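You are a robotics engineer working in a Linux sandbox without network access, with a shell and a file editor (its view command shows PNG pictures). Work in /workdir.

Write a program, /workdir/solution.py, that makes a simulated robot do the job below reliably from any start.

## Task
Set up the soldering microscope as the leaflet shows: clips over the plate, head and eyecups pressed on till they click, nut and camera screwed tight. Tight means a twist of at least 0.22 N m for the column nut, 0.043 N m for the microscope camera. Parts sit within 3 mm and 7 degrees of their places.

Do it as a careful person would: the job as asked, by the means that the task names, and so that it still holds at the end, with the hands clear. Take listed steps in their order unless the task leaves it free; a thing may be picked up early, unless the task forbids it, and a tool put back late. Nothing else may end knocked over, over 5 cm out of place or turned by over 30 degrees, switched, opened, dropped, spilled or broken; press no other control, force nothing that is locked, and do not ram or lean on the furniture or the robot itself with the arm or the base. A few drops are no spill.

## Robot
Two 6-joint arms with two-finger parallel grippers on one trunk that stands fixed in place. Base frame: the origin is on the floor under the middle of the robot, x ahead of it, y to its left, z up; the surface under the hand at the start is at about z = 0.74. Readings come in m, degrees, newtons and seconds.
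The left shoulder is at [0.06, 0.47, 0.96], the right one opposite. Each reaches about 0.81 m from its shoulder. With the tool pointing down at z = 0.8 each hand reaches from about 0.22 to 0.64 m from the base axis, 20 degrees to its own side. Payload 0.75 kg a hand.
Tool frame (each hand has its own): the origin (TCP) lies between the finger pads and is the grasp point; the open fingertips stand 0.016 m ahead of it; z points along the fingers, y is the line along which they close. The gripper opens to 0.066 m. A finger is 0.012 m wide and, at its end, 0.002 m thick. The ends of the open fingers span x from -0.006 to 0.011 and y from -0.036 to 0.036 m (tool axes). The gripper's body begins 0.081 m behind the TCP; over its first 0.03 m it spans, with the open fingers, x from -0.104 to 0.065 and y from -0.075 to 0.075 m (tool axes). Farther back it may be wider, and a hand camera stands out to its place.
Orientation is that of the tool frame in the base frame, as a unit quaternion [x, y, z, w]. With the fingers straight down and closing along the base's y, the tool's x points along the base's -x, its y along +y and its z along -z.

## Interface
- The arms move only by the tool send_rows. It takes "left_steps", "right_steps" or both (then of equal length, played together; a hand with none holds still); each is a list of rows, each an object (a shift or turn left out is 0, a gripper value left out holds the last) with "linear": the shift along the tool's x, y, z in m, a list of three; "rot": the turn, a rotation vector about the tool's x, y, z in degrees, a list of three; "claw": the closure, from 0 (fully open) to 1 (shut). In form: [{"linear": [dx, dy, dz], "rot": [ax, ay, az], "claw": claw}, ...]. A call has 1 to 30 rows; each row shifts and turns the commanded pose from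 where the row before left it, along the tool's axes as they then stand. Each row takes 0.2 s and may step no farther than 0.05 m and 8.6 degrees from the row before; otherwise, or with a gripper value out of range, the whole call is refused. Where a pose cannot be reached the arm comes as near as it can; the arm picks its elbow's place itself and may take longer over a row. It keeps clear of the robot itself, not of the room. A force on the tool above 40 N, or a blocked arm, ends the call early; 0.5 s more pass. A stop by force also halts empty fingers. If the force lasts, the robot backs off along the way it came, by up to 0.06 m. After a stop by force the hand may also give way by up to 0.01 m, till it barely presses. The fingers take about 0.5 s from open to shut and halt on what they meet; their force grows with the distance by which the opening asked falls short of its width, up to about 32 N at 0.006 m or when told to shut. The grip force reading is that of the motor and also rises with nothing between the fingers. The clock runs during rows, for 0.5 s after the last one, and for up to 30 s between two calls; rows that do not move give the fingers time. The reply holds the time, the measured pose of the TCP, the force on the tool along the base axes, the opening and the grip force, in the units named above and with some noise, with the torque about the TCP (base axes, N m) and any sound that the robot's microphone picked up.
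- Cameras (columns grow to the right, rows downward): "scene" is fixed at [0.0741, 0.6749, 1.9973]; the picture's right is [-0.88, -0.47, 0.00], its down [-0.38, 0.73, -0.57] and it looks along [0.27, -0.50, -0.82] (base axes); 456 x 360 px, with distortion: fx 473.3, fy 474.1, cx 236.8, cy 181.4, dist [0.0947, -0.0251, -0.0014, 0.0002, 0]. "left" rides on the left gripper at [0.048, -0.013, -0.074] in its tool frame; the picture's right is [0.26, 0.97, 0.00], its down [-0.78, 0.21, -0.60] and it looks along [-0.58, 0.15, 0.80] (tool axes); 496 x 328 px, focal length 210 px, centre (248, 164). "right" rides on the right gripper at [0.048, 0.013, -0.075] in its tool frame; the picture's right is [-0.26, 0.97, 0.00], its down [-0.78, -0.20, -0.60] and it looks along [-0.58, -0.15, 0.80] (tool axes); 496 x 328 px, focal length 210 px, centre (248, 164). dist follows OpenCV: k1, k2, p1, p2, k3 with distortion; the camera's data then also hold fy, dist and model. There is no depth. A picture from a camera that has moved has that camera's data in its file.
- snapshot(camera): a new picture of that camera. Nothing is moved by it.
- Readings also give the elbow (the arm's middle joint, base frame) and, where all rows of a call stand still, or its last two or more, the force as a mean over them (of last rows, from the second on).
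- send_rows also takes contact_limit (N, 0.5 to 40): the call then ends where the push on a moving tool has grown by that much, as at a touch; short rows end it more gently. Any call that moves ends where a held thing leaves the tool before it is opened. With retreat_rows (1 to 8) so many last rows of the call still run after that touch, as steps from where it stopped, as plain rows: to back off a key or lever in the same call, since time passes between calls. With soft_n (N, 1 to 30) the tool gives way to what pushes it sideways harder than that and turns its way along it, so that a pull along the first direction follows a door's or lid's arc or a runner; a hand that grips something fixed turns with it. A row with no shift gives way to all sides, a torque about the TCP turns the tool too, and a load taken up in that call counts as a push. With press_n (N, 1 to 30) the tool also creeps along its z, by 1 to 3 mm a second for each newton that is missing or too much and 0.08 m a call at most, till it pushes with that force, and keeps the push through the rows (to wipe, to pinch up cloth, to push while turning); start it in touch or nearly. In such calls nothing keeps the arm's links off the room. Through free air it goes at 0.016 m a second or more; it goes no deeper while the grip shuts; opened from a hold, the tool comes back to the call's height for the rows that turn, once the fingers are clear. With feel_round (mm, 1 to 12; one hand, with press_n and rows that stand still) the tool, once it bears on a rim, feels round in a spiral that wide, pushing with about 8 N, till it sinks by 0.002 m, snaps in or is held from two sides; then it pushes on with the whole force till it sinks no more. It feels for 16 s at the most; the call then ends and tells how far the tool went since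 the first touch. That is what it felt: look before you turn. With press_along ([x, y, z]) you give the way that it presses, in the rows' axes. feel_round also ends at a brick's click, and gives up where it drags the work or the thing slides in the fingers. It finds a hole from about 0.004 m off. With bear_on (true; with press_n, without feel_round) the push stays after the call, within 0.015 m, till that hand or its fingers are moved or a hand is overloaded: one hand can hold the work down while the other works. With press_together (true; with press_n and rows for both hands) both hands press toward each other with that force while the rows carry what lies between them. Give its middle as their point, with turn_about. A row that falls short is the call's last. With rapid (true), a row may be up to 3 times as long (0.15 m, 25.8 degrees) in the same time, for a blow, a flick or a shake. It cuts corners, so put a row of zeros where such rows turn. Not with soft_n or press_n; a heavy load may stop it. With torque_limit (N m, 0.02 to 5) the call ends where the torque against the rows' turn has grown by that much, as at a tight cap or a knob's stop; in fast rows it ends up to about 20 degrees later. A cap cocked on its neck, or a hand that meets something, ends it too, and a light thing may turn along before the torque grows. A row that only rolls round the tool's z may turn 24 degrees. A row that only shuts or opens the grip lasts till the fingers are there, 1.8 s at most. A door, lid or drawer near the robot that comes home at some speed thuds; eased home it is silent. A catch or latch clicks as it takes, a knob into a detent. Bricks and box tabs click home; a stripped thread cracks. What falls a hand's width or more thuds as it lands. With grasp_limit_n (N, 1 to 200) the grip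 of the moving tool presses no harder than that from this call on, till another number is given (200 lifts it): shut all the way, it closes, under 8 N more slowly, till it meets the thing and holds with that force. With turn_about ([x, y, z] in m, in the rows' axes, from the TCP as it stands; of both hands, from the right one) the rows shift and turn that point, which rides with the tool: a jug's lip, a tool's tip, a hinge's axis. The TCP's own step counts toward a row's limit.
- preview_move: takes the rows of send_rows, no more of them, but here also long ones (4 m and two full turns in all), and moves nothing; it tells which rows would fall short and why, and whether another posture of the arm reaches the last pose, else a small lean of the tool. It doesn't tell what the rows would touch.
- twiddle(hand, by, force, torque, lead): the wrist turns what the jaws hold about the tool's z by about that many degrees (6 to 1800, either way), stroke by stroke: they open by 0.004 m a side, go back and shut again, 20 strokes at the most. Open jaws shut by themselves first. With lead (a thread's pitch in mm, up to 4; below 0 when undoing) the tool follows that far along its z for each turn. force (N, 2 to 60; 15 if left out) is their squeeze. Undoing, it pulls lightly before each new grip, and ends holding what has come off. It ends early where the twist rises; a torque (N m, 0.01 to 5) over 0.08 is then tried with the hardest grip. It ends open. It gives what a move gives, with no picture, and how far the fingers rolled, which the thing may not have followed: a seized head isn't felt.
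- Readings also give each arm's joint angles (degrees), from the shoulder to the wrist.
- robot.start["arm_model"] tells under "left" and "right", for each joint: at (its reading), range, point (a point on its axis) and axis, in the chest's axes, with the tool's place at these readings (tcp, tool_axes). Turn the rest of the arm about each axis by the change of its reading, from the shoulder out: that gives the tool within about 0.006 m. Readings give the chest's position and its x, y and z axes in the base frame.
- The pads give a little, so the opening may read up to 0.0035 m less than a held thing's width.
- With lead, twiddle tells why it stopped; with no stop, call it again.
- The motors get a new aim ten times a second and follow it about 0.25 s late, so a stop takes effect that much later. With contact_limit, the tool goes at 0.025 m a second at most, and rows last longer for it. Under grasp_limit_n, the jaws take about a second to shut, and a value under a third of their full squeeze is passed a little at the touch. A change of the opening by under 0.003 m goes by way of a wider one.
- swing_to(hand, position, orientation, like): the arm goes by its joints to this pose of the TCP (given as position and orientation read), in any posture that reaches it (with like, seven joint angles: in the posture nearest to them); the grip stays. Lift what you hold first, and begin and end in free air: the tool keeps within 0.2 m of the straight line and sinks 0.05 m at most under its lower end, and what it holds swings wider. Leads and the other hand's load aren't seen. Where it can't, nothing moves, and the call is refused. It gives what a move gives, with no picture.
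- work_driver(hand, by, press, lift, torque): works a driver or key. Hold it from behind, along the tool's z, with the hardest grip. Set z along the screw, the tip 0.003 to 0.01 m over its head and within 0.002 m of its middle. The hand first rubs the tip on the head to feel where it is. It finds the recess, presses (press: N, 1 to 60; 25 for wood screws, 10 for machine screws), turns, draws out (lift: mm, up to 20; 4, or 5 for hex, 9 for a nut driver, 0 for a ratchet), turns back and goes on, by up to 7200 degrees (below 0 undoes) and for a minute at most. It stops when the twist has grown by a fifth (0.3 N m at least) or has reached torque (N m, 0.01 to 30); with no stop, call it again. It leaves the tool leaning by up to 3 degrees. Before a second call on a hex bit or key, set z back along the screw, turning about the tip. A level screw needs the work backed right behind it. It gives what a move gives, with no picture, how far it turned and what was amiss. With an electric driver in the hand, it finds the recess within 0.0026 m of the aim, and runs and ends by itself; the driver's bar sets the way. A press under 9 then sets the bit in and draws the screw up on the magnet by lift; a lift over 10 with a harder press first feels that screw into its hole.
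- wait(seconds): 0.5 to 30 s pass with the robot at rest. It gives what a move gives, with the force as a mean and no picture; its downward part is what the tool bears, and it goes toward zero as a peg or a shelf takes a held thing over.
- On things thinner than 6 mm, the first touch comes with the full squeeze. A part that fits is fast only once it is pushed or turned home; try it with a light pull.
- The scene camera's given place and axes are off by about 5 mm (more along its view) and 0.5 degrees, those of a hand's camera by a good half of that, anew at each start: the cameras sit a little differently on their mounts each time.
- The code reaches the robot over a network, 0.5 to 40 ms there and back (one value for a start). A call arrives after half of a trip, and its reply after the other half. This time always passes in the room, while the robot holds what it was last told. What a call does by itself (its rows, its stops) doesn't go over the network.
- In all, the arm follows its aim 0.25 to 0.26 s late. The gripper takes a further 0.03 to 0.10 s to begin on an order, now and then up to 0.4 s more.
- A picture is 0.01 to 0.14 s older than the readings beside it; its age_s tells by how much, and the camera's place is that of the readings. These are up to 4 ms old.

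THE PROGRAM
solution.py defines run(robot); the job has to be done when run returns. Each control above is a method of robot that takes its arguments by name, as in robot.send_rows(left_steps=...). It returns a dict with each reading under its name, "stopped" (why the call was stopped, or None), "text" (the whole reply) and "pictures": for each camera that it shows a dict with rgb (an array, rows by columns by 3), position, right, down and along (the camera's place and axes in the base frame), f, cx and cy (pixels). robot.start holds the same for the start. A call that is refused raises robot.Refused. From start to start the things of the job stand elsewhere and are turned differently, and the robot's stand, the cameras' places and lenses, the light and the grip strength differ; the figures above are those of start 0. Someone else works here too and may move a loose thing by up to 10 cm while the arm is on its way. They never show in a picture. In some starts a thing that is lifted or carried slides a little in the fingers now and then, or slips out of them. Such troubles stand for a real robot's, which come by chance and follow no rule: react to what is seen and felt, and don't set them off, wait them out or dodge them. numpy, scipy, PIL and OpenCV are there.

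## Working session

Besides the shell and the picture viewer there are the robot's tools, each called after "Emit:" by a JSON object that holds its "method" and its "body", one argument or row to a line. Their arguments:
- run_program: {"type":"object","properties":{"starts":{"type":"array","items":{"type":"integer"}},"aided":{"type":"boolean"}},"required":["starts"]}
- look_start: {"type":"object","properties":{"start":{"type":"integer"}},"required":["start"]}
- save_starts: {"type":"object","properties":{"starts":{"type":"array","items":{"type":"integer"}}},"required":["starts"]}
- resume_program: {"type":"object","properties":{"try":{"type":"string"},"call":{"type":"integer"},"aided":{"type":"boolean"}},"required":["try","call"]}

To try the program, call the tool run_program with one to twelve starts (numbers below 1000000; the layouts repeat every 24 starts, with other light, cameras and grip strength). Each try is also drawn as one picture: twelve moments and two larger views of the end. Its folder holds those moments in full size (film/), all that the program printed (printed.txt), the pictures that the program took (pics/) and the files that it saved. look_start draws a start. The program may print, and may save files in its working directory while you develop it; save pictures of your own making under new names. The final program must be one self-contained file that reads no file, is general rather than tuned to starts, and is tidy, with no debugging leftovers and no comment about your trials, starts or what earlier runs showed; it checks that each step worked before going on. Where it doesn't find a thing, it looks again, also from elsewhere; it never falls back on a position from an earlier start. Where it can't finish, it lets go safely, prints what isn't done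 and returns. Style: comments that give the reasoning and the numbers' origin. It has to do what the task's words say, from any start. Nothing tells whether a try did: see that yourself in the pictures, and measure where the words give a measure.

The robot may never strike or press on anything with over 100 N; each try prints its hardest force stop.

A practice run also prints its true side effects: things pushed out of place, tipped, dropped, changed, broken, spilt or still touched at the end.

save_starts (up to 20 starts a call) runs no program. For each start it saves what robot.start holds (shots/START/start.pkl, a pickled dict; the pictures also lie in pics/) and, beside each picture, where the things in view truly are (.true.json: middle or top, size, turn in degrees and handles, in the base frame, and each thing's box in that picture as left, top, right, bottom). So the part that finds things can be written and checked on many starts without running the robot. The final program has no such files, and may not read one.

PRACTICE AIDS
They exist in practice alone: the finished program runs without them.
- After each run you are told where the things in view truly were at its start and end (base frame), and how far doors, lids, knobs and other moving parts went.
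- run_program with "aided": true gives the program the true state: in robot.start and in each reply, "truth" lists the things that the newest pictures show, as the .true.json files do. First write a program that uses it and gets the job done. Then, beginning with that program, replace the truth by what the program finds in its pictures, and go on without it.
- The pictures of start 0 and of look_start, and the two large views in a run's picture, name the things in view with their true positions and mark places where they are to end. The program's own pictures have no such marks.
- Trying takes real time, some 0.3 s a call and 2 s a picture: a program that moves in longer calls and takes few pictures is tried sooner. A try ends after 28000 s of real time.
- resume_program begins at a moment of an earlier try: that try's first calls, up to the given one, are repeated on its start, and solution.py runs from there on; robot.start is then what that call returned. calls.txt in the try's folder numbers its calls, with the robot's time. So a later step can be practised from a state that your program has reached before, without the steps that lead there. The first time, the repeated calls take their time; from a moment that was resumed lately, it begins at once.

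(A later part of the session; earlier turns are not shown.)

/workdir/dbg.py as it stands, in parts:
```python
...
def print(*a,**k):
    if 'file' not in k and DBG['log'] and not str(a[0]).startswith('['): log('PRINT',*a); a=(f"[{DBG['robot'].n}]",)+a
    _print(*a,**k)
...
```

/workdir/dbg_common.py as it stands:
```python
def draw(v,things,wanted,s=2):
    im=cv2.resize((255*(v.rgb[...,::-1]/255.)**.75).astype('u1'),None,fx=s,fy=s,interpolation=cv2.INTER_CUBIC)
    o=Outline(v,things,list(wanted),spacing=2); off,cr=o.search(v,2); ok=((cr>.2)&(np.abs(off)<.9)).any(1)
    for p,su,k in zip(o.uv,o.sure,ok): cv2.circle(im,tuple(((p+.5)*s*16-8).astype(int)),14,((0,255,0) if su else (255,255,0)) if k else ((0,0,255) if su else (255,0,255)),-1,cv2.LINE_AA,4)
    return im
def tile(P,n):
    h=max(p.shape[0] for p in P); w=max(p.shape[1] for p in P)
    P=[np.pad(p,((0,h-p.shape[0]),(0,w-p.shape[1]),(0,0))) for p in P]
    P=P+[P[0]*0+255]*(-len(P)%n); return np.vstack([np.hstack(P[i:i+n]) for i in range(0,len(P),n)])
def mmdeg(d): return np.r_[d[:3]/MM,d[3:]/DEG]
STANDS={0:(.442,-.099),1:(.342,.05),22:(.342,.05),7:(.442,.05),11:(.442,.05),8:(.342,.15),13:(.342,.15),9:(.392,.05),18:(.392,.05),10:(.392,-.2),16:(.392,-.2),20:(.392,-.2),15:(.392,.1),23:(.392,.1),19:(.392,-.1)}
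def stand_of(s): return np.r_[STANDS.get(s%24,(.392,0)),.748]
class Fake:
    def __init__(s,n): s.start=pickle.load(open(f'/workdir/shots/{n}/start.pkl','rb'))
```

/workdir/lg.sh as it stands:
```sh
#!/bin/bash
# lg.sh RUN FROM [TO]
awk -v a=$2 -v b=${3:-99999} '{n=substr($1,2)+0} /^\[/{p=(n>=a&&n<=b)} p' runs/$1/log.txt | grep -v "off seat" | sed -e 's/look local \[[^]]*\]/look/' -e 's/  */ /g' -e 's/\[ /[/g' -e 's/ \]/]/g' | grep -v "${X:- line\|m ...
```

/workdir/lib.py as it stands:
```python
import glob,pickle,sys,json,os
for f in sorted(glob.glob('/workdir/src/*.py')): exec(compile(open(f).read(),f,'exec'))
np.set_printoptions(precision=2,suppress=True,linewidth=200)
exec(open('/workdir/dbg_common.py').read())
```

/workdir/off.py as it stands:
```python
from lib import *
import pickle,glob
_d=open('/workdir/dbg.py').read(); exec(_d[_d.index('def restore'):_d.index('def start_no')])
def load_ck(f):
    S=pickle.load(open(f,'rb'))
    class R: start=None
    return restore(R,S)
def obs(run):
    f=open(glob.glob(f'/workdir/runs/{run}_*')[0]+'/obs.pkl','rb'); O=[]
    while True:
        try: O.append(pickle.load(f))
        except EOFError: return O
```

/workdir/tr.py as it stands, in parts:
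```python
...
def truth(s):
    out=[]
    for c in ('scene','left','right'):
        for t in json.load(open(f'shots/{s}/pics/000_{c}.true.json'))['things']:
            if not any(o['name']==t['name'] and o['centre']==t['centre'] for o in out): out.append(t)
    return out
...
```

```bash
cd /workdir; X="mass" W=230 ./lg.sh 049_start21 100 200
```

```text
[100] line 2 miss [0.8 -0.5 0.1 -0.1 -0. -0.1] F [0. -2.3 -5.7]
[101] grip 0.0 -> 57.8 32.9 [0.9 -1.6 1.6 -0.5 -0.2 -0.4]
[102] line 30 miss [1.1 -1. 2.2 -0. -0.2 -0.] F [0.3 0.7 -5.3]
[103] look stand [-0.1 0.1 0.1] 0.86 | held 0.70/331 d[0. -0. 2. 0.3 1.7 0.1] truth-me [0.4 -0.6 -0.] tilt 0/1
[106] look stand [-0.1 0.1 0.1] 0.80 | held 0.66/338 d[0.7 -0.3 0.1 -0.9 -2. 0.2] truth-me [0.8 -1. 0.3] tilt 1/2
[107] line 13 miss [0.2 0.1 0.4 -0.4 -0. -0.2] F [-6.7 11.3 1.5]
[108] look stand [-0.2 0.2 0.1] 0.81 | held 0.66/336 d[-0.1 0.1 -0.2 0.2 0.7 0.1] truth-me [0.6 -1.1 0.3] tilt 2/1
[109] line 6 miss [1.2 -0.3 2.6 -0.1 -0. -0.1] F [3.8 -5.3 -0.2]
[110] line 12 miss [-0.3 0.4 3.4 0.1 -0.2 0.3] F [-2. 4.4 6.3]
[110] touch() h 11.9 -> 0.3 off [-0.2 0.4 0.1 -0.2 0.3] F [-2. 4.4 6.3]
[110] enter() h 11.9 -> 0.3 off [-0.2 0.4 0.1 -0.2 0.3] F [-2. 4.4 6.3]
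[111] line 3 miss [-0.1 0.2 2.8 0.2 -0.1 0.3] F [-1.4 2.5 9.2]
[112] look stand [-0.3 0.3 0.1] 0.77 | held 0.84/340 d[-0.2 -0.2 -0.7 -0.1 -0.7 -0.1] truth-me [0.5 -0.3 -0.3] tilt 0/1
[112] lower() h 0.3 -> 0.5 off [-0.3 0.1 -0.4 -0.5 0.4] F [-1.4 2.5 9.2]
[113] grip 66.0 -> 66.4 0.0 [-0.2 0.3 0.9 0.1 0.1 -0.]
[114] line 11 miss [1.1 -0.4 -0.1 0.3 -0. 0.1] F [3.3 -4.5 -5.8]
[115] line 28 miss [-0.2 0.2 0.7 0.2 0. 0.1] F [2.3 -2.7 -5.]
[116] look stand [-0.1 0.3 0.1] 0.82 | stage plate 0.86/279 d[0.5 0.1 0.2 -0.7 -3.8 0.8] truth-me [0.3 -0.5 -0.5] tilt 0/4
[116] settle stage plate [0.3 0.7 4.4 0.]
[116] CHECKPOINT stage plate real 383s cpu 123s
[116] PLAN stage clip left cost 6.1 lean 50 final True 0s
[119] look stand [-0.1 0.3 0.1] 0.00 | stage clip 0.76/144 d[-1. -2.1 3.1 -11.7 11.2 3.] truth-me [2. 1.6 0.3] tilt 90/106
[120] line 17 miss [-0.4 0.9 -0.3 -0.3 -0.3 -0.2] F [-7.7 -1.1 2.8]
[121] look stand [-0.1 0.3 0.1] 0.00 | stage clip 0.72/261 d[0.2 -0.3 2.3 -4.8 5.6 1.] truth-me [2.3 2. -0.1] tilt 90/113
[122] grip 37.0 -> 37.2 0.0 [0.2 0.3 -0. 0.2 0.1 -0.]
[123] line 15 miss [2.2 0.8 0.3 0.2 -0.6 -0.2] F [-4.6 -0.6 5.4]
[124] line 2 miss [2.2 0.3 0.5 0.1 -0.4 0.] F [6.9 1.6 7.5]
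[125] line 10 miss [1.6 1.2 2.7 0.4 -0.8 0.3] F [9.7 2. -3.1]
[126] line 3 miss [1.9 0.1 2.9 1. -0.3 0.4] F [-4.5 0.7 16.6]
[127] grip 0.0 -> 0.0 25.4 [0.6 -0.4 -0.2 0.4 0.2 0.1]
[127] PRINT Trying again: the fingers missed the stage clip.
[128] grip 29.0 -> 29.0 0.1 [0.1 -0.3 -0. 0.2 0.1 -0.]
[129] line 12 miss [-4.5 -5.3 -2. 0.9 2.6 -0.1] F [-14.2 -4.5 15.4]
[130] line 35 miss [-4.4 0.1 -8.6 -0.4 1.4 -0.4] F [-9.5 -3. 3.2]
[130] PRINT Trying again: no hand can take the stage clip where it lies.
[130] PRINT Trying again: no hand can take the stage clip where it lies.
[143] grip 66.0 -> 66.0 0.1 [-0.8 -0.2 1.6 -0.1 -0.1 0.2]
[161] PLAN stage clip left cost 6.4 lean 60 final True 0s
[164] look stand [-0.2 -0.1 -0.] 0.00 | stage clip 0.77/144 d[-0.7 -1.6 1.8 -9.4 7.7 1.7] truth-me [1.4 1.3 0.5] tilt 90/102
[165] line 28 miss [0.5 0.8 -0.1 0. -0.2 -0.2] F [-6.7 -1.2 2.]
[166] look stand [-0.2 -0.1 -0.] 0.00 | stage clip 0.78/311 d[-0.2 -0.2 1.6 -4.6 4.6 0.8] truth-me [1.9 1.6 0.5] tilt 90/108
[167] grip 37.0 -> 37.1 0.1 [0.7 0.1 -0.4 -0.3 -0.1 0.1]
[168] line 14 miss [0.1 0.8 -0.4 0.1 -0.3 -0.] F [-5.9 -1.4 3.2]
[169] line 8 miss [5.5 2.6 3.2 -0. -1.1 0.4] F [13.9 3.5 4.]
[170] line 7 miss [4.9 2.4 3. -0.1 -1.1 0.5] F [15.2 3.2 9.5]
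[170] PRINT Trying again: the fingers do not get round the stage clip.
[171] line 12 miss [-4.7 -4.2 -4.3 0. 0.9 -0.9] F [-7.1 -1.9 2.9]
[172] line 35 miss [-5. -4.2 -2.1 0.3 0.8 -0.7] F [-6. -0.7 0.4]
[172] PLAN stage clip left cost 7.0 lean -90 final False 8s
[175] grip 66.0 -> 66.2 0.2 [0.2 0.1 -0.3 -0.1 -0.1 -0.1]
[176] look stand [-0.3 -0.1 -0.] 0.74 | stage clip 0.62/125 d[0.2 -0.6 -0.1 2.3 -1.3 0.1] truth-me [1.6 1.9 0.2] tilt 90/106
[177] line 26 miss [-0.9 0.7 -1.1 -0.2 0.2 0.1] F [1.4 1. 3.6]
[178] look stand [-0.3 -0.1 -0.] 0.82 | stage clip 0.83/274 d[0.2 1.5 -3.9 9.1 -10.2 -2.1] truth-me [0.9 0.8 0.5] tilt 90/92
[179] grip 37.0 -> 37.0 0.0 [-0. -0. -0.1 0.1 0. -0.]
[180] line 12 miss [-0. -1.3 0.6 -0.1 -0.3 0.] F [6.7 -0.7 -5.]
[181] line 9 miss [1.3 0.2 -0.2 0.1 -0.1 -0.1] F [-4.4 0.8 2.7]
[182] grip 0.0 -> 11.3 32.9 [0.2 0.1 -0. 0. -0. -0.]
[183] line 30 miss [0.2 0.3 0.1 0.1 0.1 0.1] F [1.3 0.2 -5.5]
[184] look stand [-0.3 -0.1 -0.] 0.00 | held 0.71/49 d[-1.8 0.2 -1.6 0.1 2. -0.4] truth-me [0.3 -0.6 2.] tilt 90/90
[187] look stand [-0.3 -0.1 -0.] 0.00 | held 0.78/46 d[-0. -0.1 -0.3 -0. 1.1 -0.3] truth-me [-0.2 -0.6 2.] tilt 89/89
[188] line 13 miss [-0.2 0.1 -0.1 -0.1 -0. 0.1] F [1.1 1.2 3.]
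[189] look stand [-0.3 -0.1 -0.] 0.00 | held 0.78/51 d[0.1 0. 0. -0. 0. -0.] truth-me [0.3 -1.1 2.] tilt 90/90
[190] line 6 miss [0.3 0.8 -0.1 0.2 0. 0.2] F [-3.2 0. 2.1]
[191] line 9 miss [0.3 0.8 2.1 0.3 -0. 0.2] F [-5.4 0.4 9.5]
[191] touch() h 12.0 -> -0.5 off [0.4 0.9 0.3 -0. 0.2] F [-5.4 0.4 9.5]
[191] enter() h 12.0 -> -0.5 off [0.4 0.9 0.3 -0. 0.2] F [-5.4 0.4 9.5]
[192] line 3 miss [0.7 0.8 2.6 0.2 -0.2 -0.] F [-9.4 -0.8 9.5]
[193] look stand [-0.3 -0.1 -0.] 0.00 | held 0.77/48 d[0.1 -0. -0. -0. -0. 0.1] truth-me [-0.7 -0.9 1.5] tilt 90/90
[193] lower() h -0.5 -> -0.6 off [0.7 0.9 0.2 -0.2 -0.1] F [-9.4 -0.8 9.5]
[194] grip 29.0 -> 29.4 0.1 [0.6 0.4 0. -0. -0.1 -0.2]
[195] line 12 miss [0.5 0.4 -0.9 0.3 -0. -0.3] F [4.5 0.8 -5.2]
[196] line 29 miss [-0.6 0.2 -0.3 0. 0.1 -0.] F [0.3 0.3 -5.1]
[197] look stand [-0.3 -0.1 -0.] 0.00 | stage clip 0.68/113 d[0.8 0.7 0.2 -0.5 0.7 -0.2] truth-me [0.4 -0.5 -0.5] tilt 90/90
[197] PLAN stage clip left cost 6.3 lean 50 final True 0s
```

```bash
cd /workdir; cat src/i_find.py
```

```text
# ---------------------------------------------------------------- finding the parts

PALETTE = np.array([WHITE, BLACK, RED, YELLOW, GREEN, BLUE, NAVY, STEEL], float)


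def tint(rgb):
    """A colour as its hue (three shares of its brightness) and the logarithm of that brightness."""
    lifted = np.asarray(rgb, np.float32)[..., :3] + 14          # keeps the hue of dark pixels calm
    level = lifted.mean(-1, keepdims=True)
    return np.concatenate([lifted / level, np.log(level)], -1)


def likeness(seen, wanted, darker, lighter, hue):
    """0 to 1: whether a tint can be the wanted one, in shade or in full light."""
    hue = hue + 0.22 * np.linalg.norm(wanted[..., :3] - 1, axis=-1)
    level = seen[..., 3] - wanted[..., 3]
    off = np.maximum(np.maximum(-level - darker, level - lighter), 0) / 0.13
    return np.exp(-0.5 * (((seen[..., :3] - wanted[..., :3]) ** 2).sum(-1) / hue ** 2 + off ** 2))


def palette_table():
    """How well each colour, in steps of 4, matches each of the palette; sides get as little as a fifth of the light."""
    seen = tint(np.indices((64,) * 3).reshape(3, -1).T * 4 + 2)
    dimmest = [0.6, 0.1, 0.25, 0.35, 0.2, 0.35, 0.2, 0.3]
    return np.stack([np.max([likeness(seen, tint(colour * light), 0.15, 0.15, 0.07) for light in np.geomspace(low, 1.25, 6)], 0)
                     for colour, low in zip(PALETTE, dimmest)], -1)


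MATCHES = palette_table()


def evidence(view, scene):
    """For each pixel: how much it speaks for (up to 1) or against (to -1) an unknown thing of each
    colour of the palette, and the depth of the known thing behind it (0 where it tells nothing)."""
    width, height = view.size
    uv = grid(np.arange(0, height, 2), np.arange(0, width, 2))[:, ::-1] + 0.5
    placed = view.placed(scene.things)
    depth, colour, which = cast(view, placed, uv)
    plain = np.isin(which, [k for k, (thing, _) in enumerate(placed) if thing in (scene.table, scene.board, scene.stand)])
    gain = np.median(lookup(view.rgb, uv)[plain] / colour[plain, :3], 0) if plain.sum() > 300 else np.ones(3)
    rgb = np.clip(view.rgb / gain, 0, 255).astype(np.uint8)

    def full(values):
        return cv2.resize(values.astype(np.float32).reshape((height + 1) // 2, (width + 1) // 2, -1), (width, height),
                          interpolation=cv2.INTER_NEAREST)

    seen, expected = tint(rgb), tint(full(colour[:, :3]))
    match = MATCHES[(rgb >> 2) @ np.array([4096, 64, 1])]
    usual = likeness(seen, expected, 0.55, 0.2, 0.045)[..., None]
    votes = match * (1 - usual) - usual * (1 - match)
    # Steel, and white in the shade, are as grey as the board; they show by streaks where the board is smooth.
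    level = cv2.cvtColor(rgb, cv2.COLOR_RGB2GRAY)
    streaks = cv2.absdiff(level, cv2.medianBlur(level, 11)) / (level + np.float32(14))
    smooth = usual[..., 0] * np.exp(-0.5 * (cv2.GaussianBlur(streaks, (0, 0), 0.8) / 0.06) ** 2)
    mirrored = np.maximum(match[..., -1], 0.85 * (1 - match[..., 1:5].max(-1)))         # steel also mirrors the blue table
    votes[..., -1] = mirrored * (1 - smooth) - smooth
    votes[..., 0] = match[..., 0] * (1 - smooth) - smooth * (1 - 0.6 * match[..., 0])
    # Along the known things' own edges a pixel's doubt in their places would pass for something new.
    busy = cv2.morphologyEx(expected, cv2.MORPH_GRADIENT, np.ones((5, 5))).max(-1) > 0.1
    return votes, np.where(busy, 0, full(np.where(plain, depth, 0)))


class Volume:
    """For each 4 mm cell over the bench and each colour: whether the pictures agree that it is there."""

    STEP = 4 * MM

    def __init__(self, scene, views):
        self.scene, self.corner = scene, scene.board.T @ shift(WORK_X[0], WORK_Y[0], -6 * MM)
        self.size = (np.array([np.ptp(WORK_X), np.ptp(WORK_Y), 0.1]) / self.STEP).astype(int)
        cells = np.indices(self.size, np.float32).reshape(3, -1) * np.float32(self.STEP)
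        votes, weights = np.zeros((cells.shape[1], len(PALETTE)), np.float32), np.zeros(cells.shape[1], np.float32)
        for view in views:
            said, depth = evidence(view, scene)
            M = (inv(view.T) @ self.corner).astype(np.float32)
            x, y, z = M[:3, :3] @ cells + M[:3, 3:]
            scale = np.float32(view.f) / np.maximum(z, 0.02)
            u, v = x * scale + np.float32(view.centre[0] + 0.5), y * scale + np.float32(view.centre[1] + 0.5)
            cell = np.flatnonzero((z > 0.04) & (z < 0.6) & (u >= 0) & (u < view.size[0]) & (v >= 0) & (v < view.size[1]))
            pixel = v[cell].astype(int) * view.size[0] + u[cell].astype(int)
            open_to = z[cell] < depth.ravel()[pixel]
            cell, pixel = cell[open_to], pixel[open_to]
            weight = np.minimum(0.28 / z[cell], 1.3) ** 2
            votes[cell] += said.reshape(-1, len(PALETTE))[pixel] * weight[:, None]
            weights[cell] += weight
        votes /= weights[:, None] + 0.8
        behind, aside, _ = apply(inv(scene.leaflet.T) @ self.corner, cells.T).T
        votes[(behind > -8 * MM) & (np.abs(aside) < 0.225)] = -0.3              # the leaflet and its prop
        self.votes = np.ascontiguousarray(votes.T).reshape(-1, *self.size)
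        # Steel shows thinner than it is, while ghosts are thick; so it counts by how it stands out from what is round it.
        self.votes[-1] -= 0.5 * cv2.GaussianBlur(self.votes[-1], (0, 0), 2.5) * (weights / (weights + 0.8)).reshape(self.size)

    def scores(self, T, points, colours):
        """The mean vote for coloured points at each of many poses."""
        where = carry(inv(self.corner) @ T, points) / self.STEP
        total = sum(map_coordinates(self.votes[k], np.moveaxis(where[:, colours == k], -1, 0), order=1).sum(1)
                    for k in set(colours))
        return total / len(points)

    def clear(self, thing):
        """Takes away the votes that a newly found thing accounts for."""
        middle = apply(inv(self.corner), thing.middle) / self.STEP
        reach = thing.shape.radius / self.STEP + 2
        cells = grid(*[np.arange(max(0, int(m - reach)), min(n, int(m + reach) + 1)) for m, n in zip(middle, self.size)])
        inside = cells[thing.shape.distance(apply(inv(thing.T) @ self.corner, cells * self.STEP)) < 4 * MM].astype(int)
        self.votes[(slice(None), *inside.T)] = -0.3

    def peaks(self, colours, count, height=0.1):
        """The places where the votes for some colours are thickest, 30 mm apart at least."""
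        strength = np.maximum(self.votes[colours, :, :, :int(height / self.STEP)].max(0) - 0.1, 0) ** 2
        plan, found = cv2.GaussianBlur(strength.sum(2), (0, 0), 1.5), []
        least = max(0.04 * plan.max(), 0.004)
        while len(found) < count and plan.max() > least:
            i, j = np.unravel_index(plan.argmax(), plan.shape)
            found.append(np.array([i, j, strength[max(i - 2, 0):i + 3, max(j - 2, 0):j + 3].sum((0, 1)).argmax()]))
            cv2.circle(plan, (int(j), int(i)), int(30 * MM / self.STEP), 0, -1)
        return apply(self.corner, np.reshape(found, (-1, 3)) * self.STEP)

    def guesses(self, shape, key, rng):
        """The likeliest distinct poses of a shape, whose colour `key` stands out most, best first."""
        points, colours = speckles(shape, 160)
        key = (PALETTE == key).all(1).argmax()
        n, seeds = 9000 if np.abs(shape.middle[:2]).max() > MM else 3000, []
        for peak in self.peaks([key], 12, 2 * shape.radius + 8 * MM):
            # Random poses that put a point of that colour there: upright, lying, upside down or leaning.
            lean = rng.choice([0, 90, 180], n, p=[0.35, 0.55, 0.1]) + rng.normal(size=n) * rng.choice([2, 22], n, p=[0.65, 0.35])
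            spin = np.where(rng.random(n) < 0.7, rng.choice([90, 270], n), rng.uniform(0, 360, n))     # mostly on a flank
            R = Rotation.from_euler("ZYZ", np.c_[rng.uniform(0, 360, n), lean, spin], degrees=True).as_matrix()
            place = peak + rng.normal(size=(n, 3)) * 3 * MM - np.einsum("nij,nj->ni", R, rng.choice(points[colours == key], n))
            place[:, 2] = self.scene.ground(place + R @ shape.middle) - (R[:, 2] @ points.T).min(1)
            T = poses(R, place)
            seeds += list(T[distinct(T, self.scores(T, points[::3], colours[::3]), shape, 3)])
        if not seeds:
            return []
        T = np.array(seeds)
        best = self.scores(T, points, colours)
        for size in np.geomspace(1, 0.15, 8):
            step = rng.normal(size=(len(T) * 30, 6)) * size * np.repeat([3 * MM, 9 * DEG], 3)
            nudge = poses(Rotation.from_rotvec(step[:, 3:]).as_matrix(), step[:, :3])
            tried = T.repeat(30, 0) @ pose(None, shape.middle) @ nudge @ pose(None, -shape.middle)
            scores = self.scores(tried, points, colours).reshape(len(T), 30)
            better = scores.max(1) > best
            T[better] = tried[scores.argmax(1) + 30 * np.arange(len(T))][better]
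            best = np.maximum(best, scores.max(1))
        return [T[k] for k in distinct(T, best, shape, 10) if best[k] > 0.5 * best.max()]


def speckles(shape, count):
    """Points on a shape with the numbers of their colours in the palette."""
    points, faces = shape.surface(count)
    return points, np.linalg.norm(tint(shape.colours[faces])[:, None] - tint(PALETTE), axis=2).argmin(1)


def distinct(T, scores, shape, count):
    """The best of many poses that differ in place, in their axis or in the lie of what sticks out."""
    tips = carry(T, np.array([[0, 0, 0], [0, 0, 2 * shape.middle[2]], shape.middle * [3, 3, 1]]))
    scores, chosen = scores.copy(), []
    while len(chosen) < count and scores.max() > -np.inf:
        chosen.append(scores.argmax())
        apart = np.linalg.norm(tips - tips[chosen[-1]], axis=2).max(1)
        scores[(apart < 0.5 * shape.radius) & (T[:, :3, 2] @ T[chosen[-1], :3, 2] > 0.7)] = -np.inf
    return chosen


def best_views(views, thing, count):
    """The views that show a thing largest, clear of the fingers."""
    points, worth = apply(thing.T, thing.shape.surface(12)[0]), []
    for view in views:
        local = apply(inv(view.T), points)
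        uv = view.pixels(local)
        free = view.inside(uv) & (local[:, 2] > 0.03)
        if free.any():
            free &= cast(view, [(t, t.T) for t in view.near], uv.clip(0, view.size))[2] < 0
        worth.append(free.mean() / np.linalg.norm(local, axis=1).mean())
    return [views[k] for k in np.argsort(worth)[::-1][:count] if worth[k] > 0.6]


def key_direction(zoom, views, others):
    """The zoom body's pose, turned so that its small black key lies where the pictures are dark and should not be."""
    tried = zoom.T @ turns(EZ, range(0, 360, 3))
    points, votes = carry(tried, grid((33, 36, 39), (-2, 2), (37, 41)) * MM).reshape(-1, 3), 0
    for view in best_views(views, zoom, 8):
        local = apply(inv(view.T), points)
        uv = view.pixels(local).clip(0, view.size)
        depth, colour, _ = cast(view, view.placed(others + [Thing(KEYLESS, zoom.T)]), uv)
        expected = colour[:, :3].mean(1)
        shown = view.inside(uv) & (depth > local[:, 2]) & (expected > 70)
        votes += shown * np.clip((0.42 - lookup(view.rgb, uv).mean(1) / np.maximum(expected, 1)) / 0.15, -1, 1)
    votes = np.reshape(votes + np.zeros(len(points)), (len(tried), -1)).sum(1)
    return tried[votes.argmax()]


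def levelled(part, scene):
    """The nearest pose in which a part stands or lies flat on the ground."""
    axis, middle = part.T[:3, 2], part.middle
    T = pose(align(axis, axis * ([0, 0, 1] if abs(axis[2]) > 0.7 else [1, 1, 0])) @ part.T[:3, :3])
    T = moved(T, middle - apply(T, part.shape.middle))
    skin = apply(T, part.shape.vertices)
    return moved(T, (scene.ground(skin) - skin[:, 2]).max() * EZ)


def recognise(part, guesses, volume, views, scene):
    """Puts a part at the best of some guessed poses and their twins, and returns how convincing that is:
    the share of its edges that the pictures show, half its colours' votes, less for not resting on anything."""
    others, points = [t for t in scene.things if t is not part], speckles(part.shape, 700)

    def judged(T, shift_mm=6, turn_deg=15):
        part.T = T
        doubt = information(np.eye(4), shift_mm, turn_deg, part.middle - T[:3, 3])
        share, count = fit(best_views(views, part, 5), others + [part], {part: doubt}, (), (6, 3, 2))[part]
        skin = apply(part.T, part.shape.vertices)
        afloat = abs((skin[:, 2] - scene.ground(skin)).min())
        colour = volume.scores(part.T[None], *points)[0]
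        doubt = np.clip(20 * afloat - 0.05, 0, 0.15) + 0.1 * (part.key is STEEL)            # any streak passes for steel
        return share * count / (count + 25) + 0.5 * colour - doubt, part.T

    results = [(0.0, part.T)]
    for T in guesses:
        results.append(judged(T))
        if results[-1][0] > 0.9:
            break
    score, T = max(results, key=lambda result: result[0])
    if score > 0.35 and len(part.twins):
        twins = T @ part.twins
        results += [judged(twins[k]) for k in np.argsort(-volume.scores(twins, *points))[:5]]
    score, part.T = max(results, key=lambda result: result[0])
    if score > 0.35 and part.shape is ZOOM:
        score, part.T = judged(key_direction(part, views, others))
    if score > 0.35:                            # most parts lie flat, which pictures from afar show poorly
        free, flat = part.T, judged(levelled(part, scene), (4, 4, 0.3), (0.5, 0.5, 10))
        score, part.T = max([(score, free), flat], key=lambda result: result[0] + 0.06 * (result is flat))
    if part.flip is not None and part.T[2, 2] < 0:
        part.T = part.T @ part.flip
    if part.shape is NUT and part.T[2, 2] < -0.7:       # its narrow base shows from near by only
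        part.T = part.T @ about(8.35, EX, 180)
    return score


def identify(wanted, views, scene, rng, bar):
    """Looks for parts in some views; those that convince are put into the scene. Plain colours go first, then
    big parts before small ones, which would fit inside them. Big parts leave ghosts in the votes round them, which
    would drown the small clips; so those, and what was missed, get fresh votes."""
    earlier = [part for part in wanted if part in scene.parts]
    scene.parts = [part for part in scene.parts if part not in wanted]
    wanted = sorted(wanted, key=lambda part: (part not in earlier, part.key in (BLACK, STEEL), -part.shape.areas.sum()))
    for batch in ([part for part in wanted if part.shape is not CLIP], wanted):
        batch = [part for part in batch if part not in scene.parts]
        volume = Volume(scene, views) if batch else None
        for part in batch:
            score = recognise(part, [part.T], volume, views, scene) if part in earlier else 0
            if score < bar:
                score = recognise(part, volume.guesses(part.shape, part.key, rng), volume, views, scene)
            part.score = score
            if score > bar and all(other.shape.distance(apply(inv(other.T), part.middle[None]))[0] > 0 for other in scene.parts):
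                scene.parts.append(part)
                volume.clear(part)


def find_parts(wanted, views, scene, rng, rounds):
    """Finds parts in the views at hand, then checks them, and seeks the rest, in closer ones."""
    for turn_number in range(rounds):
        identify(wanted, views, scene, rng, max(0.7 - 0.04 * turn_number, 0.55))
        missing = [part for part in wanted if part not in scene.parts]
        if turn_number > 0:
            wanted = missing
        if not wanted or turn_number == rounds - 1:
            break
        spots = [part.middle for part in wanted if part not in missing]
        if missing:
            spots += list(Volume(scene, views).peaks(np.arange(len(PALETTE)), 2 + 2 * len(missing)))
        if spots:
            count = int(np.clip(len(spots) * 0.8, 2, 14))
            views = views + tour(scene, plan_survey(scene.arms, scene, np.array(spots), views, count, (0.17, 0.27), rng))
    return not missing
```

```bash
cd /workdir; cat vo.py; python vo.py 049_start21 119 121 176 178
```

```text
# vo.py RUN call call ... : raw picture and overlay of logged observations
from off import *
import sys
exec(open('dbg_common.py').read())
run=sys.argv[1]; ns=[int(a) for a in sys.argv[2:]]
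f=open(f'/workdir/runs/{run}/obs.pkl','rb'); O=[]
while True:
    try: O.append(pickle.load(f))
    except EOFError: break
cks=sorted(glob.glob(f'runs/{run}/ck_*.pkl'),key=lambda s:int(s.split('_')[-1][:-4]))
job=load_ck(cks[0]); sc=job.scene; K=job.kit
def setup(o):
    for p in K: p.fasten(None)
    sc.stand.T=o['stand']; sc.parts=[]
    for p,(T,ins,m) in zip(K,o['parts']):
        p.T=T
        if m: p.fasten(p.parent)
        if ins: sc.parts.append(p)
    v=View.__new__(View); v.rgb,v.f,v.centre,v.T,v.info,v.prior=[o[k] for k in('rgb','f','centre','T','info','prior')]; v.size=np.array(v.rgb.shape[1::-1])
    v.near=[Thing(finger_shape(o['opening']),inv(o['mount']),'fingers')]
    held=None if o['held'] is None else K[o['held']]
    if held: v.near.append(Thing(held.shape,inv(o['mount'])@o['hold']))
    return v,held
if __name__=='__main__':
    P=[]
    for o in O:
        if o['n'] in ns:
            v,held=setup(o)
            raw=cv2.resize((255*(v.rgb[...,::-1]/255.)**.6).astype('u1'),None,fx=3,fy=3,interpolation=cv2.INTER_CUBIC)
            im=draw(v,[t for t in sc.things if t is not held],[K[k] for k in o['loose']]+v.near[1:]+sc.marks+[p for p in sc.parts if p.mounted],3)
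            P+=[raw[:750,350:1150],im[:750,350:1150]]
    cv2.imwrite('v/a.jpg',cv2.resize(tile(P,2 if len(P)<5 else 4),None,fx=1 if len(P)<5 else .6,fy=1 if len(P)<5 else .6,interpolation=cv2.INTER_AREA))
```

View /workdir/v/a.jpg

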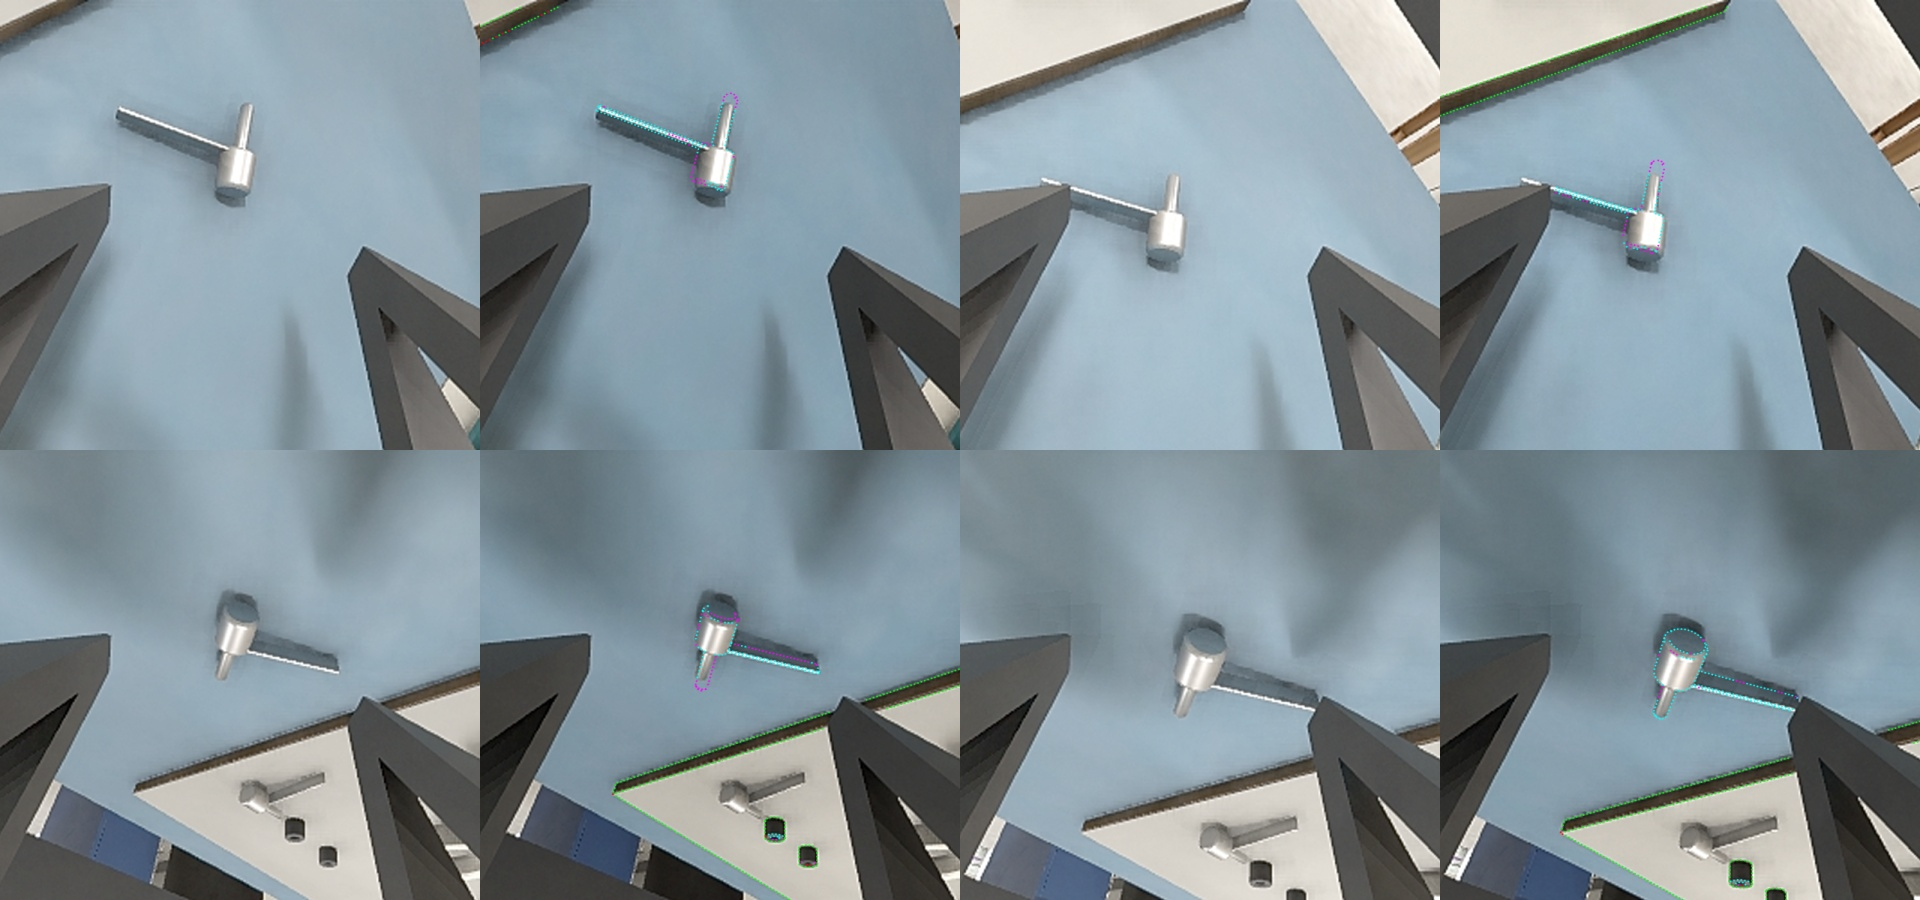

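```bash
cd /workdir; cat tr.py; python - <<'E'
from tr import truth
import collections
D=collections.defaultdict(list)
for s in range(24):
    for x in truth(s): D[x['name']].append(x.get('tilt'))
for k,v in D.items(): print(k,dict(collections.Counter(v)))
E
cat t27.py; cat off.py
```

```text
import json,glob
def truth(s):
    out=[]
    for c in ('scene','left','right'):
        for t in json.load(open(f'shots/{s}/pics/000_{c}.true.json'))['things']:
            if not any(o['name']==t['name'] and o['centre']==t['centre'] for o in out): out.append(t)
    return out
if __name__=='__main__':
    from collections import defaultdict
    D=defaultdict(list)
    for s in range(24):
        for t in truth(s): D[t['name']].append((s,t))
    for n,l in D.items():
        print(n,l[0][1]['size'], set(tuple(t['size']) for s,t in l), set(k for s,t in l for k in t))
        print('   '+' | '.join(f"{s}:{t['centre'][0]:.2f},{t['centre'][1]:.2f},{t['centre'][2]:.3f} y{t.get('yaw'):.0f} t{t.get('tilt')}" for s,t in l))
stage plate {13: 1, 0: 20, 11: 1, 14: 1, 10: 1}
stage clip {90: 41, 3: 1, 103: 1, 101: 1, 100: 1, 107: 1}
long spacer {0: 21, 90: 3}
focus arm {0: 23, 3: 1}
red collar {0: 23}
ring light {0: 20, 14: 1, 15: 1, 16: 1, 10: 1}
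zoom body {0: 20, 90: 3}
eyepiece {0: 44, 90: 3, 180: 1}
camera adapter {0: 22, 90: 2}
column nut {0: 22}
microscope head {0: 18, 10: 2, 13: 1, 19: 1, 15: 1, 11: 1}
eyecup {0: 41, 24: 1, 16: 1, 18: 1, 22: 1, 31: 1, 29: 1}
microscope camera {0: 22, 90: 2}
microscope stand {0: 6}
microscope board {0: 1}
import sys
from off import *
src=open('vo.py').read()
import collections
R=collections.defaultdict(list)
for run in sys.argv[1:] or ('047_start16','047_start7','047_start8','047_start2'):
    sys.argv=['x',run]; g={'__name__':'x'}; exec(src,g); K=g['K']; s=int(run.split('start')[1])
    for o in g['O']:
        v,held=g['setup'](o)
        for k in o['loose']+([o['held']] if held else []):
            p=K[k]; T=[x for x in o['truth'] if x['name']==p.name]
            if not T or p.mounted: continue
            c=apply(inv(o['board']),p.middle)+stand_of(s)+[0,.001,0]; e=min(T,key=lambda x:np.linalg.norm(x['centre']-c))
            d=(e['centre']-c)/MM; ray=o['board'][:3,:3].T@unit(p.middle-v.T[:3,3])
            R[p.name,k==o['held']].append((d@ray,np.linalg.norm(d-(d@ray)*ray),s,o['n']))
    size={x['name']:x['size'] for o in g['O'] for x in o['truth']}
for k in sorted(R):
    a=np.array(R[k]); print(f"{k[0]:20s} held {k[1]:d} n {len(a):3d} along med {np.median(a[:,0]):5.1f} q10 {np.quantile(a[:,0],.1):5.1f} q90 {np.quantile(a[:,0],.9):5.1f} across med {np.median(a[:,1]):4.1f} q90 {np.quantile(a[:,1],.9):4.1f}",np.array(size.get(k[0],0))*1000)
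from lib import *
import pickle,glob
_d=open('/workdir/dbg.py').read(); exec(_d[_d.index('def restore'):_d.index('def start_no')])
def load_ck(f):
    S=pickle.load(open(f,'rb'))
    class R: start=None
    return restore(R,S)
def obs(run):
    f=open(glob.glob(f'/workdir/runs/{run}_*')[0]+'/obs.pkl','rb'); O=[]
    while True:
        try: O.append(pickle.load(f))
        except EOFError: return O
```

```bash
cd /workdir; grep -h "PRINT\|PLAN\|REPLY\|CHECKPOINT" runs/049_start15/log.txt | cut -c1-190 | awk '{k=$0; sub(/^\[[0-9]+\] /,"",k); if(k==p){c++}else{if(c)print "   (x"c" more)"; c=0; print}; p=k}' | head -150
```

```text
[90] CHECKPOINT survey real 329s cpu 112s
[90] PLAN stage plate left cost 1.9 lean 0 final True 1s
[115] CHECKPOINT stage plate real 378s cpu 116s
[115] PLAN stage clip left cost 4.3 lean -90 final False 3s
[140] PLAN stage clip left cost 5.6 lean 45 final True 0s
[166] CHECKPOINT stage clip real 451s cpu 125s
[166] PLAN stage clip left cost 5.9 lean 75 final False 5s
[175] REPLY send_rows stopped in row 3 (left hand): the force on the tool passed its limit at 41 N (the readings are from after the stop); the commanded pose is now the measured one {}
[175] PRINT Trying again: the left arm was stopped: stopped in row 3 (left hand): the force on the tool passed its limit at 41 N (the readings are from after the stop); the commanded pose is
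[177] PLAN stage clip left cost 14.2 lean -50 final False 8s
[187] REPLY send_rows stopped in row 4 (left hand): the force on the tool passed its limit at 42 N (the readings are from after the stop); the commanded pose is now the measured one {}
[187] PRINT Trying again: the left arm was stopped: stopped in row 4 (left hand): the force on the tool passed its limit at 42 N (the readings are from after the stop); the commanded pose is
[189] PLAN stage clip left cost 16.9 lean -50 final False 5s
[200] REPLY send_rows stopped in row 3 (left hand): the force on the tool passed its limit at 48 N (the readings are from after the stop); the commanded pose is now the measured one {}
[200] PRINT Trying again: the left arm was stopped: stopped in row 3 (left hand): the force on the tool passed its limit at 48 N (the readings are from after the stop); the commanded pose is
[235] PLAN stage clip left cost 8.1 lean 75 final False 8s
[243] REPLY send_rows stopped in row 3 (left hand): the force on the tool passed its limit at 52 N (the readings are from after the stop); the commanded pose is now the measured one {}
[243] PRINT Trying again: the left arm was stopped: stopped in row 3 (left hand): the force on the tool passed its limit at 52 N (the readings are from after the stop); the commanded pose is
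[245] PLAN stage clip left cost 9.2 lean -60 final False 10s
[255] REPLY send_rows stopped in row 3 (left hand): the force on the tool passed its limit at 46 N (the readings are from after the stop); the commanded pose is now the measured one {}
[255] PRINT Trying again: the left arm was stopped: stopped in row 3 (left hand): the force on the tool passed its limit at 46 N (the readings are from after the stop); the commanded pose is
[257] PLAN stage clip left cost 8.5 lean 60 final False 11s
[267] REPLY send_rows stopped in row 3 (left hand): the force on the tool passed its limit at 48 N (the readings are from after the stop); the commanded pose is now the measured one {}
[267] PRINT Trying again: the left arm was stopped: stopped in row 3 (left hand): the force on the tool passed its limit at 48 N (the readings are from after the stop); the commanded pose is
[301] PLAN stage clip left cost 6.4 lean 60 final False 12s
[311] REPLY send_rows stopped in row 3 (left hand): the force on the tool passed its limit at 43 N (the readings are from after the stop); the commanded pose is now the measured one {}
[311] PRINT Trying again: the left arm was stopped: stopped in row 3 (left hand): the force on the tool passed its limit at 43 N (the readings are from after the stop); the commanded pose is
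[313] PLAN stage clip left cost 8.1 lean 75 final False 16s
[323] REPLY send_rows stopped in row 3 (left hand): the force on the tool passed its limit at 47 N (the readings are from after the stop); the commanded pose is now the measured one {}
[323] PRINT Trying again: the left arm was stopped: stopped in row 3 (left hand): the force on the tool passed its limit at 47 N (the readings are from after the stop); the commanded pose is
[325] PLAN stage clip left cost 10.3 lean 60 final False 18s
[335] REPLY send_rows stopped in row 3 (left hand): the force on the tool passed its limit at 40 N (the readings are from after the stop); the commanded pose is now the measured one {}
[335] PRINT Trying again: the left arm was stopped: stopped in row 3 (left hand): the force on the tool passed its limit at 40 N (the readings are from after the stop); the commanded pose is
[369] PLAN stage clip left cost 12.1 lean -60 final False 18s
[378] REPLY send_rows stopped in row 3 (left hand): the force on the tool passed its limit at 50 N (the readings are from after the stop); the commanded pose is now the measured one {}
[378] PRINT Trying again: the left arm was stopped: stopped in row 3 (left hand): the force on the tool passed its limit at 50 N (the readings are from after the stop); the commanded pose is
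[380] PLAN stage clip left cost 8.6 lean -75 final False 22s
[389] REPLY send_rows stopped in row 3 (left hand): the force on the tool passed its limit at 42 N (the readings are from after the stop); the commanded pose is now the measured one {}
[389] PRINT Trying again: the left arm was stopped: stopped in row 3 (left hand): the force on the tool passed its limit at 42 N (the readings are from after the stop); the commanded pose is
[391] PLAN stage clip left cost 8.3 lean 75 final False 27s
[401] REPLY send_rows stopped in row 3 (left hand): the force on the tool passed its limit at 42 N (the readings are from after the stop); the commanded pose is now the measured one {}
[401] PRINT Trying again: the left arm was stopped: stopped in row 3 (left hand): the force on the tool passed its limit at 42 N (the readings are from after the stop); the commanded pose is
[441] PLAN stage clip left cost 11.0 lean 75 final False 40s
[451] REPLY send_rows stopped in row 3 (left hand): the force on the tool passed its limit at 45 N (the readings are from after the stop); the commanded pose is now the measured one {}
[451] PRINT Trying again: the left arm was stopped: stopped in row 3 (left hand): the force on the tool passed its limit at 45 N (the readings are from after the stop); the commanded pose is
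[453] PLAN stage clip left cost 9.9 lean 60 final False 38s
[463] REPLY send_rows stopped in row 3 (left hand): the force on the tool passed its limit at 42 N (the readings are from after the stop); the commanded pose is now the measured one {}
[463] PRINT Trying again: the left arm was stopped: stopped in row 3 (left hand): the force on the tool passed its limit at 42 N (the readings are from after the stop); the commanded pose is
[465] PLAN stage clip left cost 8.2 lean 75 final False 33s
[493] PLAN stage clip left cost 7.4 lean -50 final False 4s
[518] PLAN stage clip left cost 0.1 lean 0 final True 1s
[544] CHECKPOINT stage clip real 1477s cpu 478s
[544] PLAN long spacer left cost 2.4 lean 30 final True 0s
[570] CHECKPOINT long spacer real 1529s cpu 480s
[570] PLAN focus arm left cost 0.0 lean 0 final True 0s
[596] CHECKPOINT focus arm real 1579s cpu 484s
[596] PLAN red collar left cost 0.8 lean 0 final True 0s
[622] CHECKPOINT red collar real 1624s cpu 488s
[622] PLAN column nut left cost 0.1 lean 0 final True 1s
[818] CHECKPOINT column nut real 2094s cpu 507s
[818] PLAN ring light left cost 1.1 lean 0 final True 1s
[843] CHECKPOINT ring light real 2139s cpu 512s
[843] PLAN microscope head right cost 2.6 lean 30 final False 1s
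[871] PLAN zoom body right cost 9.9 lean 135 final False 6s
[896] PLAN zoom body left cost 5.4 lean -75 final True 0s
[923] CHECKPOINT zoom body real 2307s cpu 532s
[923] PLAN microscope head right cost 2.0 lean 30 final True 0s
[973] PRINT Trying again: the right arm does not reach that far.
   (x16 more)
[1008] PRINT Trying again: as it is held, the microscope head cannot be put there.
[1012] REPLY send_rows stopped in row 5 (right hand): the force on the tool passed its limit at 40 N (the readings are from after the stop); the commanded pose is now the measured one {}
[1012] PRINT Trying again: the right arm was stopped: stopped in row 5 (right hand): the force on the tool passed its limit at 40 N (the readings are from after the stop); the commanded pose
[1014] PRINT Trying again: the right arm does not reach that far.
[1016] PRINT While leaving: the right arm does not reach that far.
```

```bash
cd /workdir; X="mass\|REPLY" W=230 ./lg.sh 049_start15 166 202; X="mass\|REPLY" W=230 ./lg.sh 049_start15 235 245;  python vo.py 049_start15 169 171 173 238 241 240 239
```

```text
[166] look stand [0.2 -0.1 0.] 0.74 | stage clip 0.75/95 d[-0.7 0.5 -0.7 2.4 1.4 -0.9] truth-me [-5.4 1.9 2.3] tilt 1/3
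[166] settle stage clip [2.1 -0.1 3.2 -1.]
[166] CHECKPOINT stage clip real 451s cpu 125s
[166] PLAN stage clip left cost 5.9 lean 75 final False 5s
[169] grip 66.0 -> 65.9 0.1 [0. 0.5 -0.1 0. 0.1 0.2]
[170] look stand [0.2 -0.1 0.] 0.00 | stage clip 0.79/143 d[-0.3 1.7 -0. 0.4 -1.8 -0.8] truth-me [0.5 -0.9 -0.6] tilt 90/88
[171] line 25 miss [-0.1 0.8 0.2 -0.1 0.2 0.3] F [2.1 0. 4.]
[172] look stand [0.2 -0.1 0.] 0.00 | stage clip 0.79/310 d[-0. 0.2 -0.6 1. -1.9 -0.1] truth-me [0.5 -1.1 -0.3] tilt 90/86
[173] grip 37.0 -> 36.5 0.1 [-0.2 0. -0.1 -0. 0. -0.1]
[174] line 12 miss [0.9 -0.6 0.6 -0.1 -0.1 -0.5] F [2. -0.7 3.5]
[175] PRINT Trying again: the left arm was stopped: stopped in row 3 (left hand): the force on the tool passed its limit at 41 N (the readings are from after the stop); the commanded pose is now the measured one.
[176] line 12 miss [3.2 -1.4 1.7 -0.2 -0.6 0.4] F [-2.1 0.2 -6.3]
[177] line 26 miss [3. -1.7 2. -0.1 -1. 0.4] F [-2.1 0.9 -6.1]
[177] PLAN stage clip left cost 14.2 lean -50 final False 8s
[180] grip 66.0 -> 65.6 0.1 [0.2 -0. 0.1 -0. -0. -0.]
[181] look stand [0.2 -0.1 0.] 0.00 | stage clip 0.83/96 d[-0.6 -1.6 -0.3 -0.8 -0.3 1.] truth-me [0.9 0.2 -0.3] tilt 90/86
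[182] line 25 miss [0.8 0.5 -1.3 -0.1 0. -0.3] F [2.7 -0.2 1.9]
[183] look stand [0.2 -0.1 0.] 0.00 | stage clip 0.88/191 d[-0.8 -0.4 -0.8 0.1 -0.5 0.3] truth-me [1.5 0.5 0.4] tilt 90/86
[184] grip 25.0 -> 25.8 0.1 [0.9 0.3 -0.8 -0.1 -0.4 0.1]
[185] line 15 miss [3.4 0.8 1.6 0.1 -0.2 0.2] F [10.2 2.5 16.8]
[186] line 4 miss [3.1 0.9 1.5 0.3 -0.8 0.3] F [11. 2.5 17.2]
[187] PRINT Trying again: the left arm was stopped: stopped in row 4 (left hand): the force on the tool passed its limit at 42 N (the readings are from after the stop); the commanded pose is now the measured one.
[188] line 12 miss [2.6 0.2 1.1 0. -0.7 -0.2] F [-2. -1. -6.]
[189] line 26 miss [2. 0.9 0.8 0.1 -1. -0.1] F [-2.4 -1.1 -5.8]
[189] PLAN stage clip left cost 16.9 lean -50 final False 5s
[193] grip 66.0 -> 65.9 0.1 [0.2 -0.1 0.1 -0. 0. -0.]
[194] look stand [0.2 -0.1 0.] 0.00 | stage clip 0.82/99 d[0.2 0.2 -0.1 -0.8 -0.5 -0.2] truth-me [1.4 0.4 0.2] tilt 90/85
[195] line 26 miss [1.8 0.2 -0. -0.3 0.1 0.] F [3.3 -0.1 2.8]
[196] look stand [0.2 -0.1 0.] 0.00 | stage clip 0.79/204 d[-0.4 -0.2 0.1 0.1 0.8 0.7] truth-me [1.6 0.4 0.4] tilt 90/86
[197] grip 37.0 -> 36.8 0.1 [-0.2 -0.5 -0.1 0.1 0. 0.1]
[198] line 13 miss [-0.5 0. -1.1 0.1 0.1 0.] F [4.7 -0.4 5.5]
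[199] line 7 miss [4.4 0.2 4.5 -0.5 -0.4 -0.4] F [11.6 1.7 29.5]
[200] PRINT Trying again: the left arm was stopped: stopped in row 3 (left hand): the force on the tool passed its limit at 48 N (the readings are from after the stop); the commanded pose is now the measured one.
[201] line 12 miss [1.8 0.4 1.6 0.2 -0.6 0.3] F [-2.1 -1.3 -5.6]
[202] line 26 miss [2. -0.8 0.4 0.1 -0.5 0.2] F [-1.5 0.3 -5.1]
[235] PLAN stage clip left cost 8.1 lean 75 final False 8s
[238] look stand [0. -0.2 0.] 0.00 | stage clip 0.72/150 d[0.1 -1.2 -1.3 -1.5 -0.6 0.2] truth-me [0.7 -1.8 -1.4] tilt 90/89
[239] line 24 miss [-0.2 0. -0.1 -0. -0. -0.2] F [2.5 -0.8 3.9]
[240] look stand [0. -0.2 0.] 0.00 | stage clip 0.78/312 d[0.4 -1.8 -0.4 3. -2.9 -0.3] truth-me [0.4 0.1 -1.] tilt 90/86
[241] grip 37.0 -> 36.7 0.0 [-0.3 0.1 -0.5 0. -0. 0.]
[242] line 11 miss [0.3 -0.5 0.3 -0. 0. -0.7] F [2.3 -2.7 17.]
[243] PRINT Trying again: the left arm was stopped: stopped in row 3 (left hand): the force on the tool passed its limit at 52 N (the readings are from after the stop); the commanded pose is now the measured one.
[244] line 12 miss [2.4 -1.4 0.2 -0.5 -0.9 0.1] F [-1.7 1.8 -6.2]
[245] line 27 miss [4.1 -1.4 1.6 -0.5 -0.7 0.4] F [-1.4 0.6 -5.6]
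[245] PLAN stage clip left cost 9.2 lean -60 final False 10s
```

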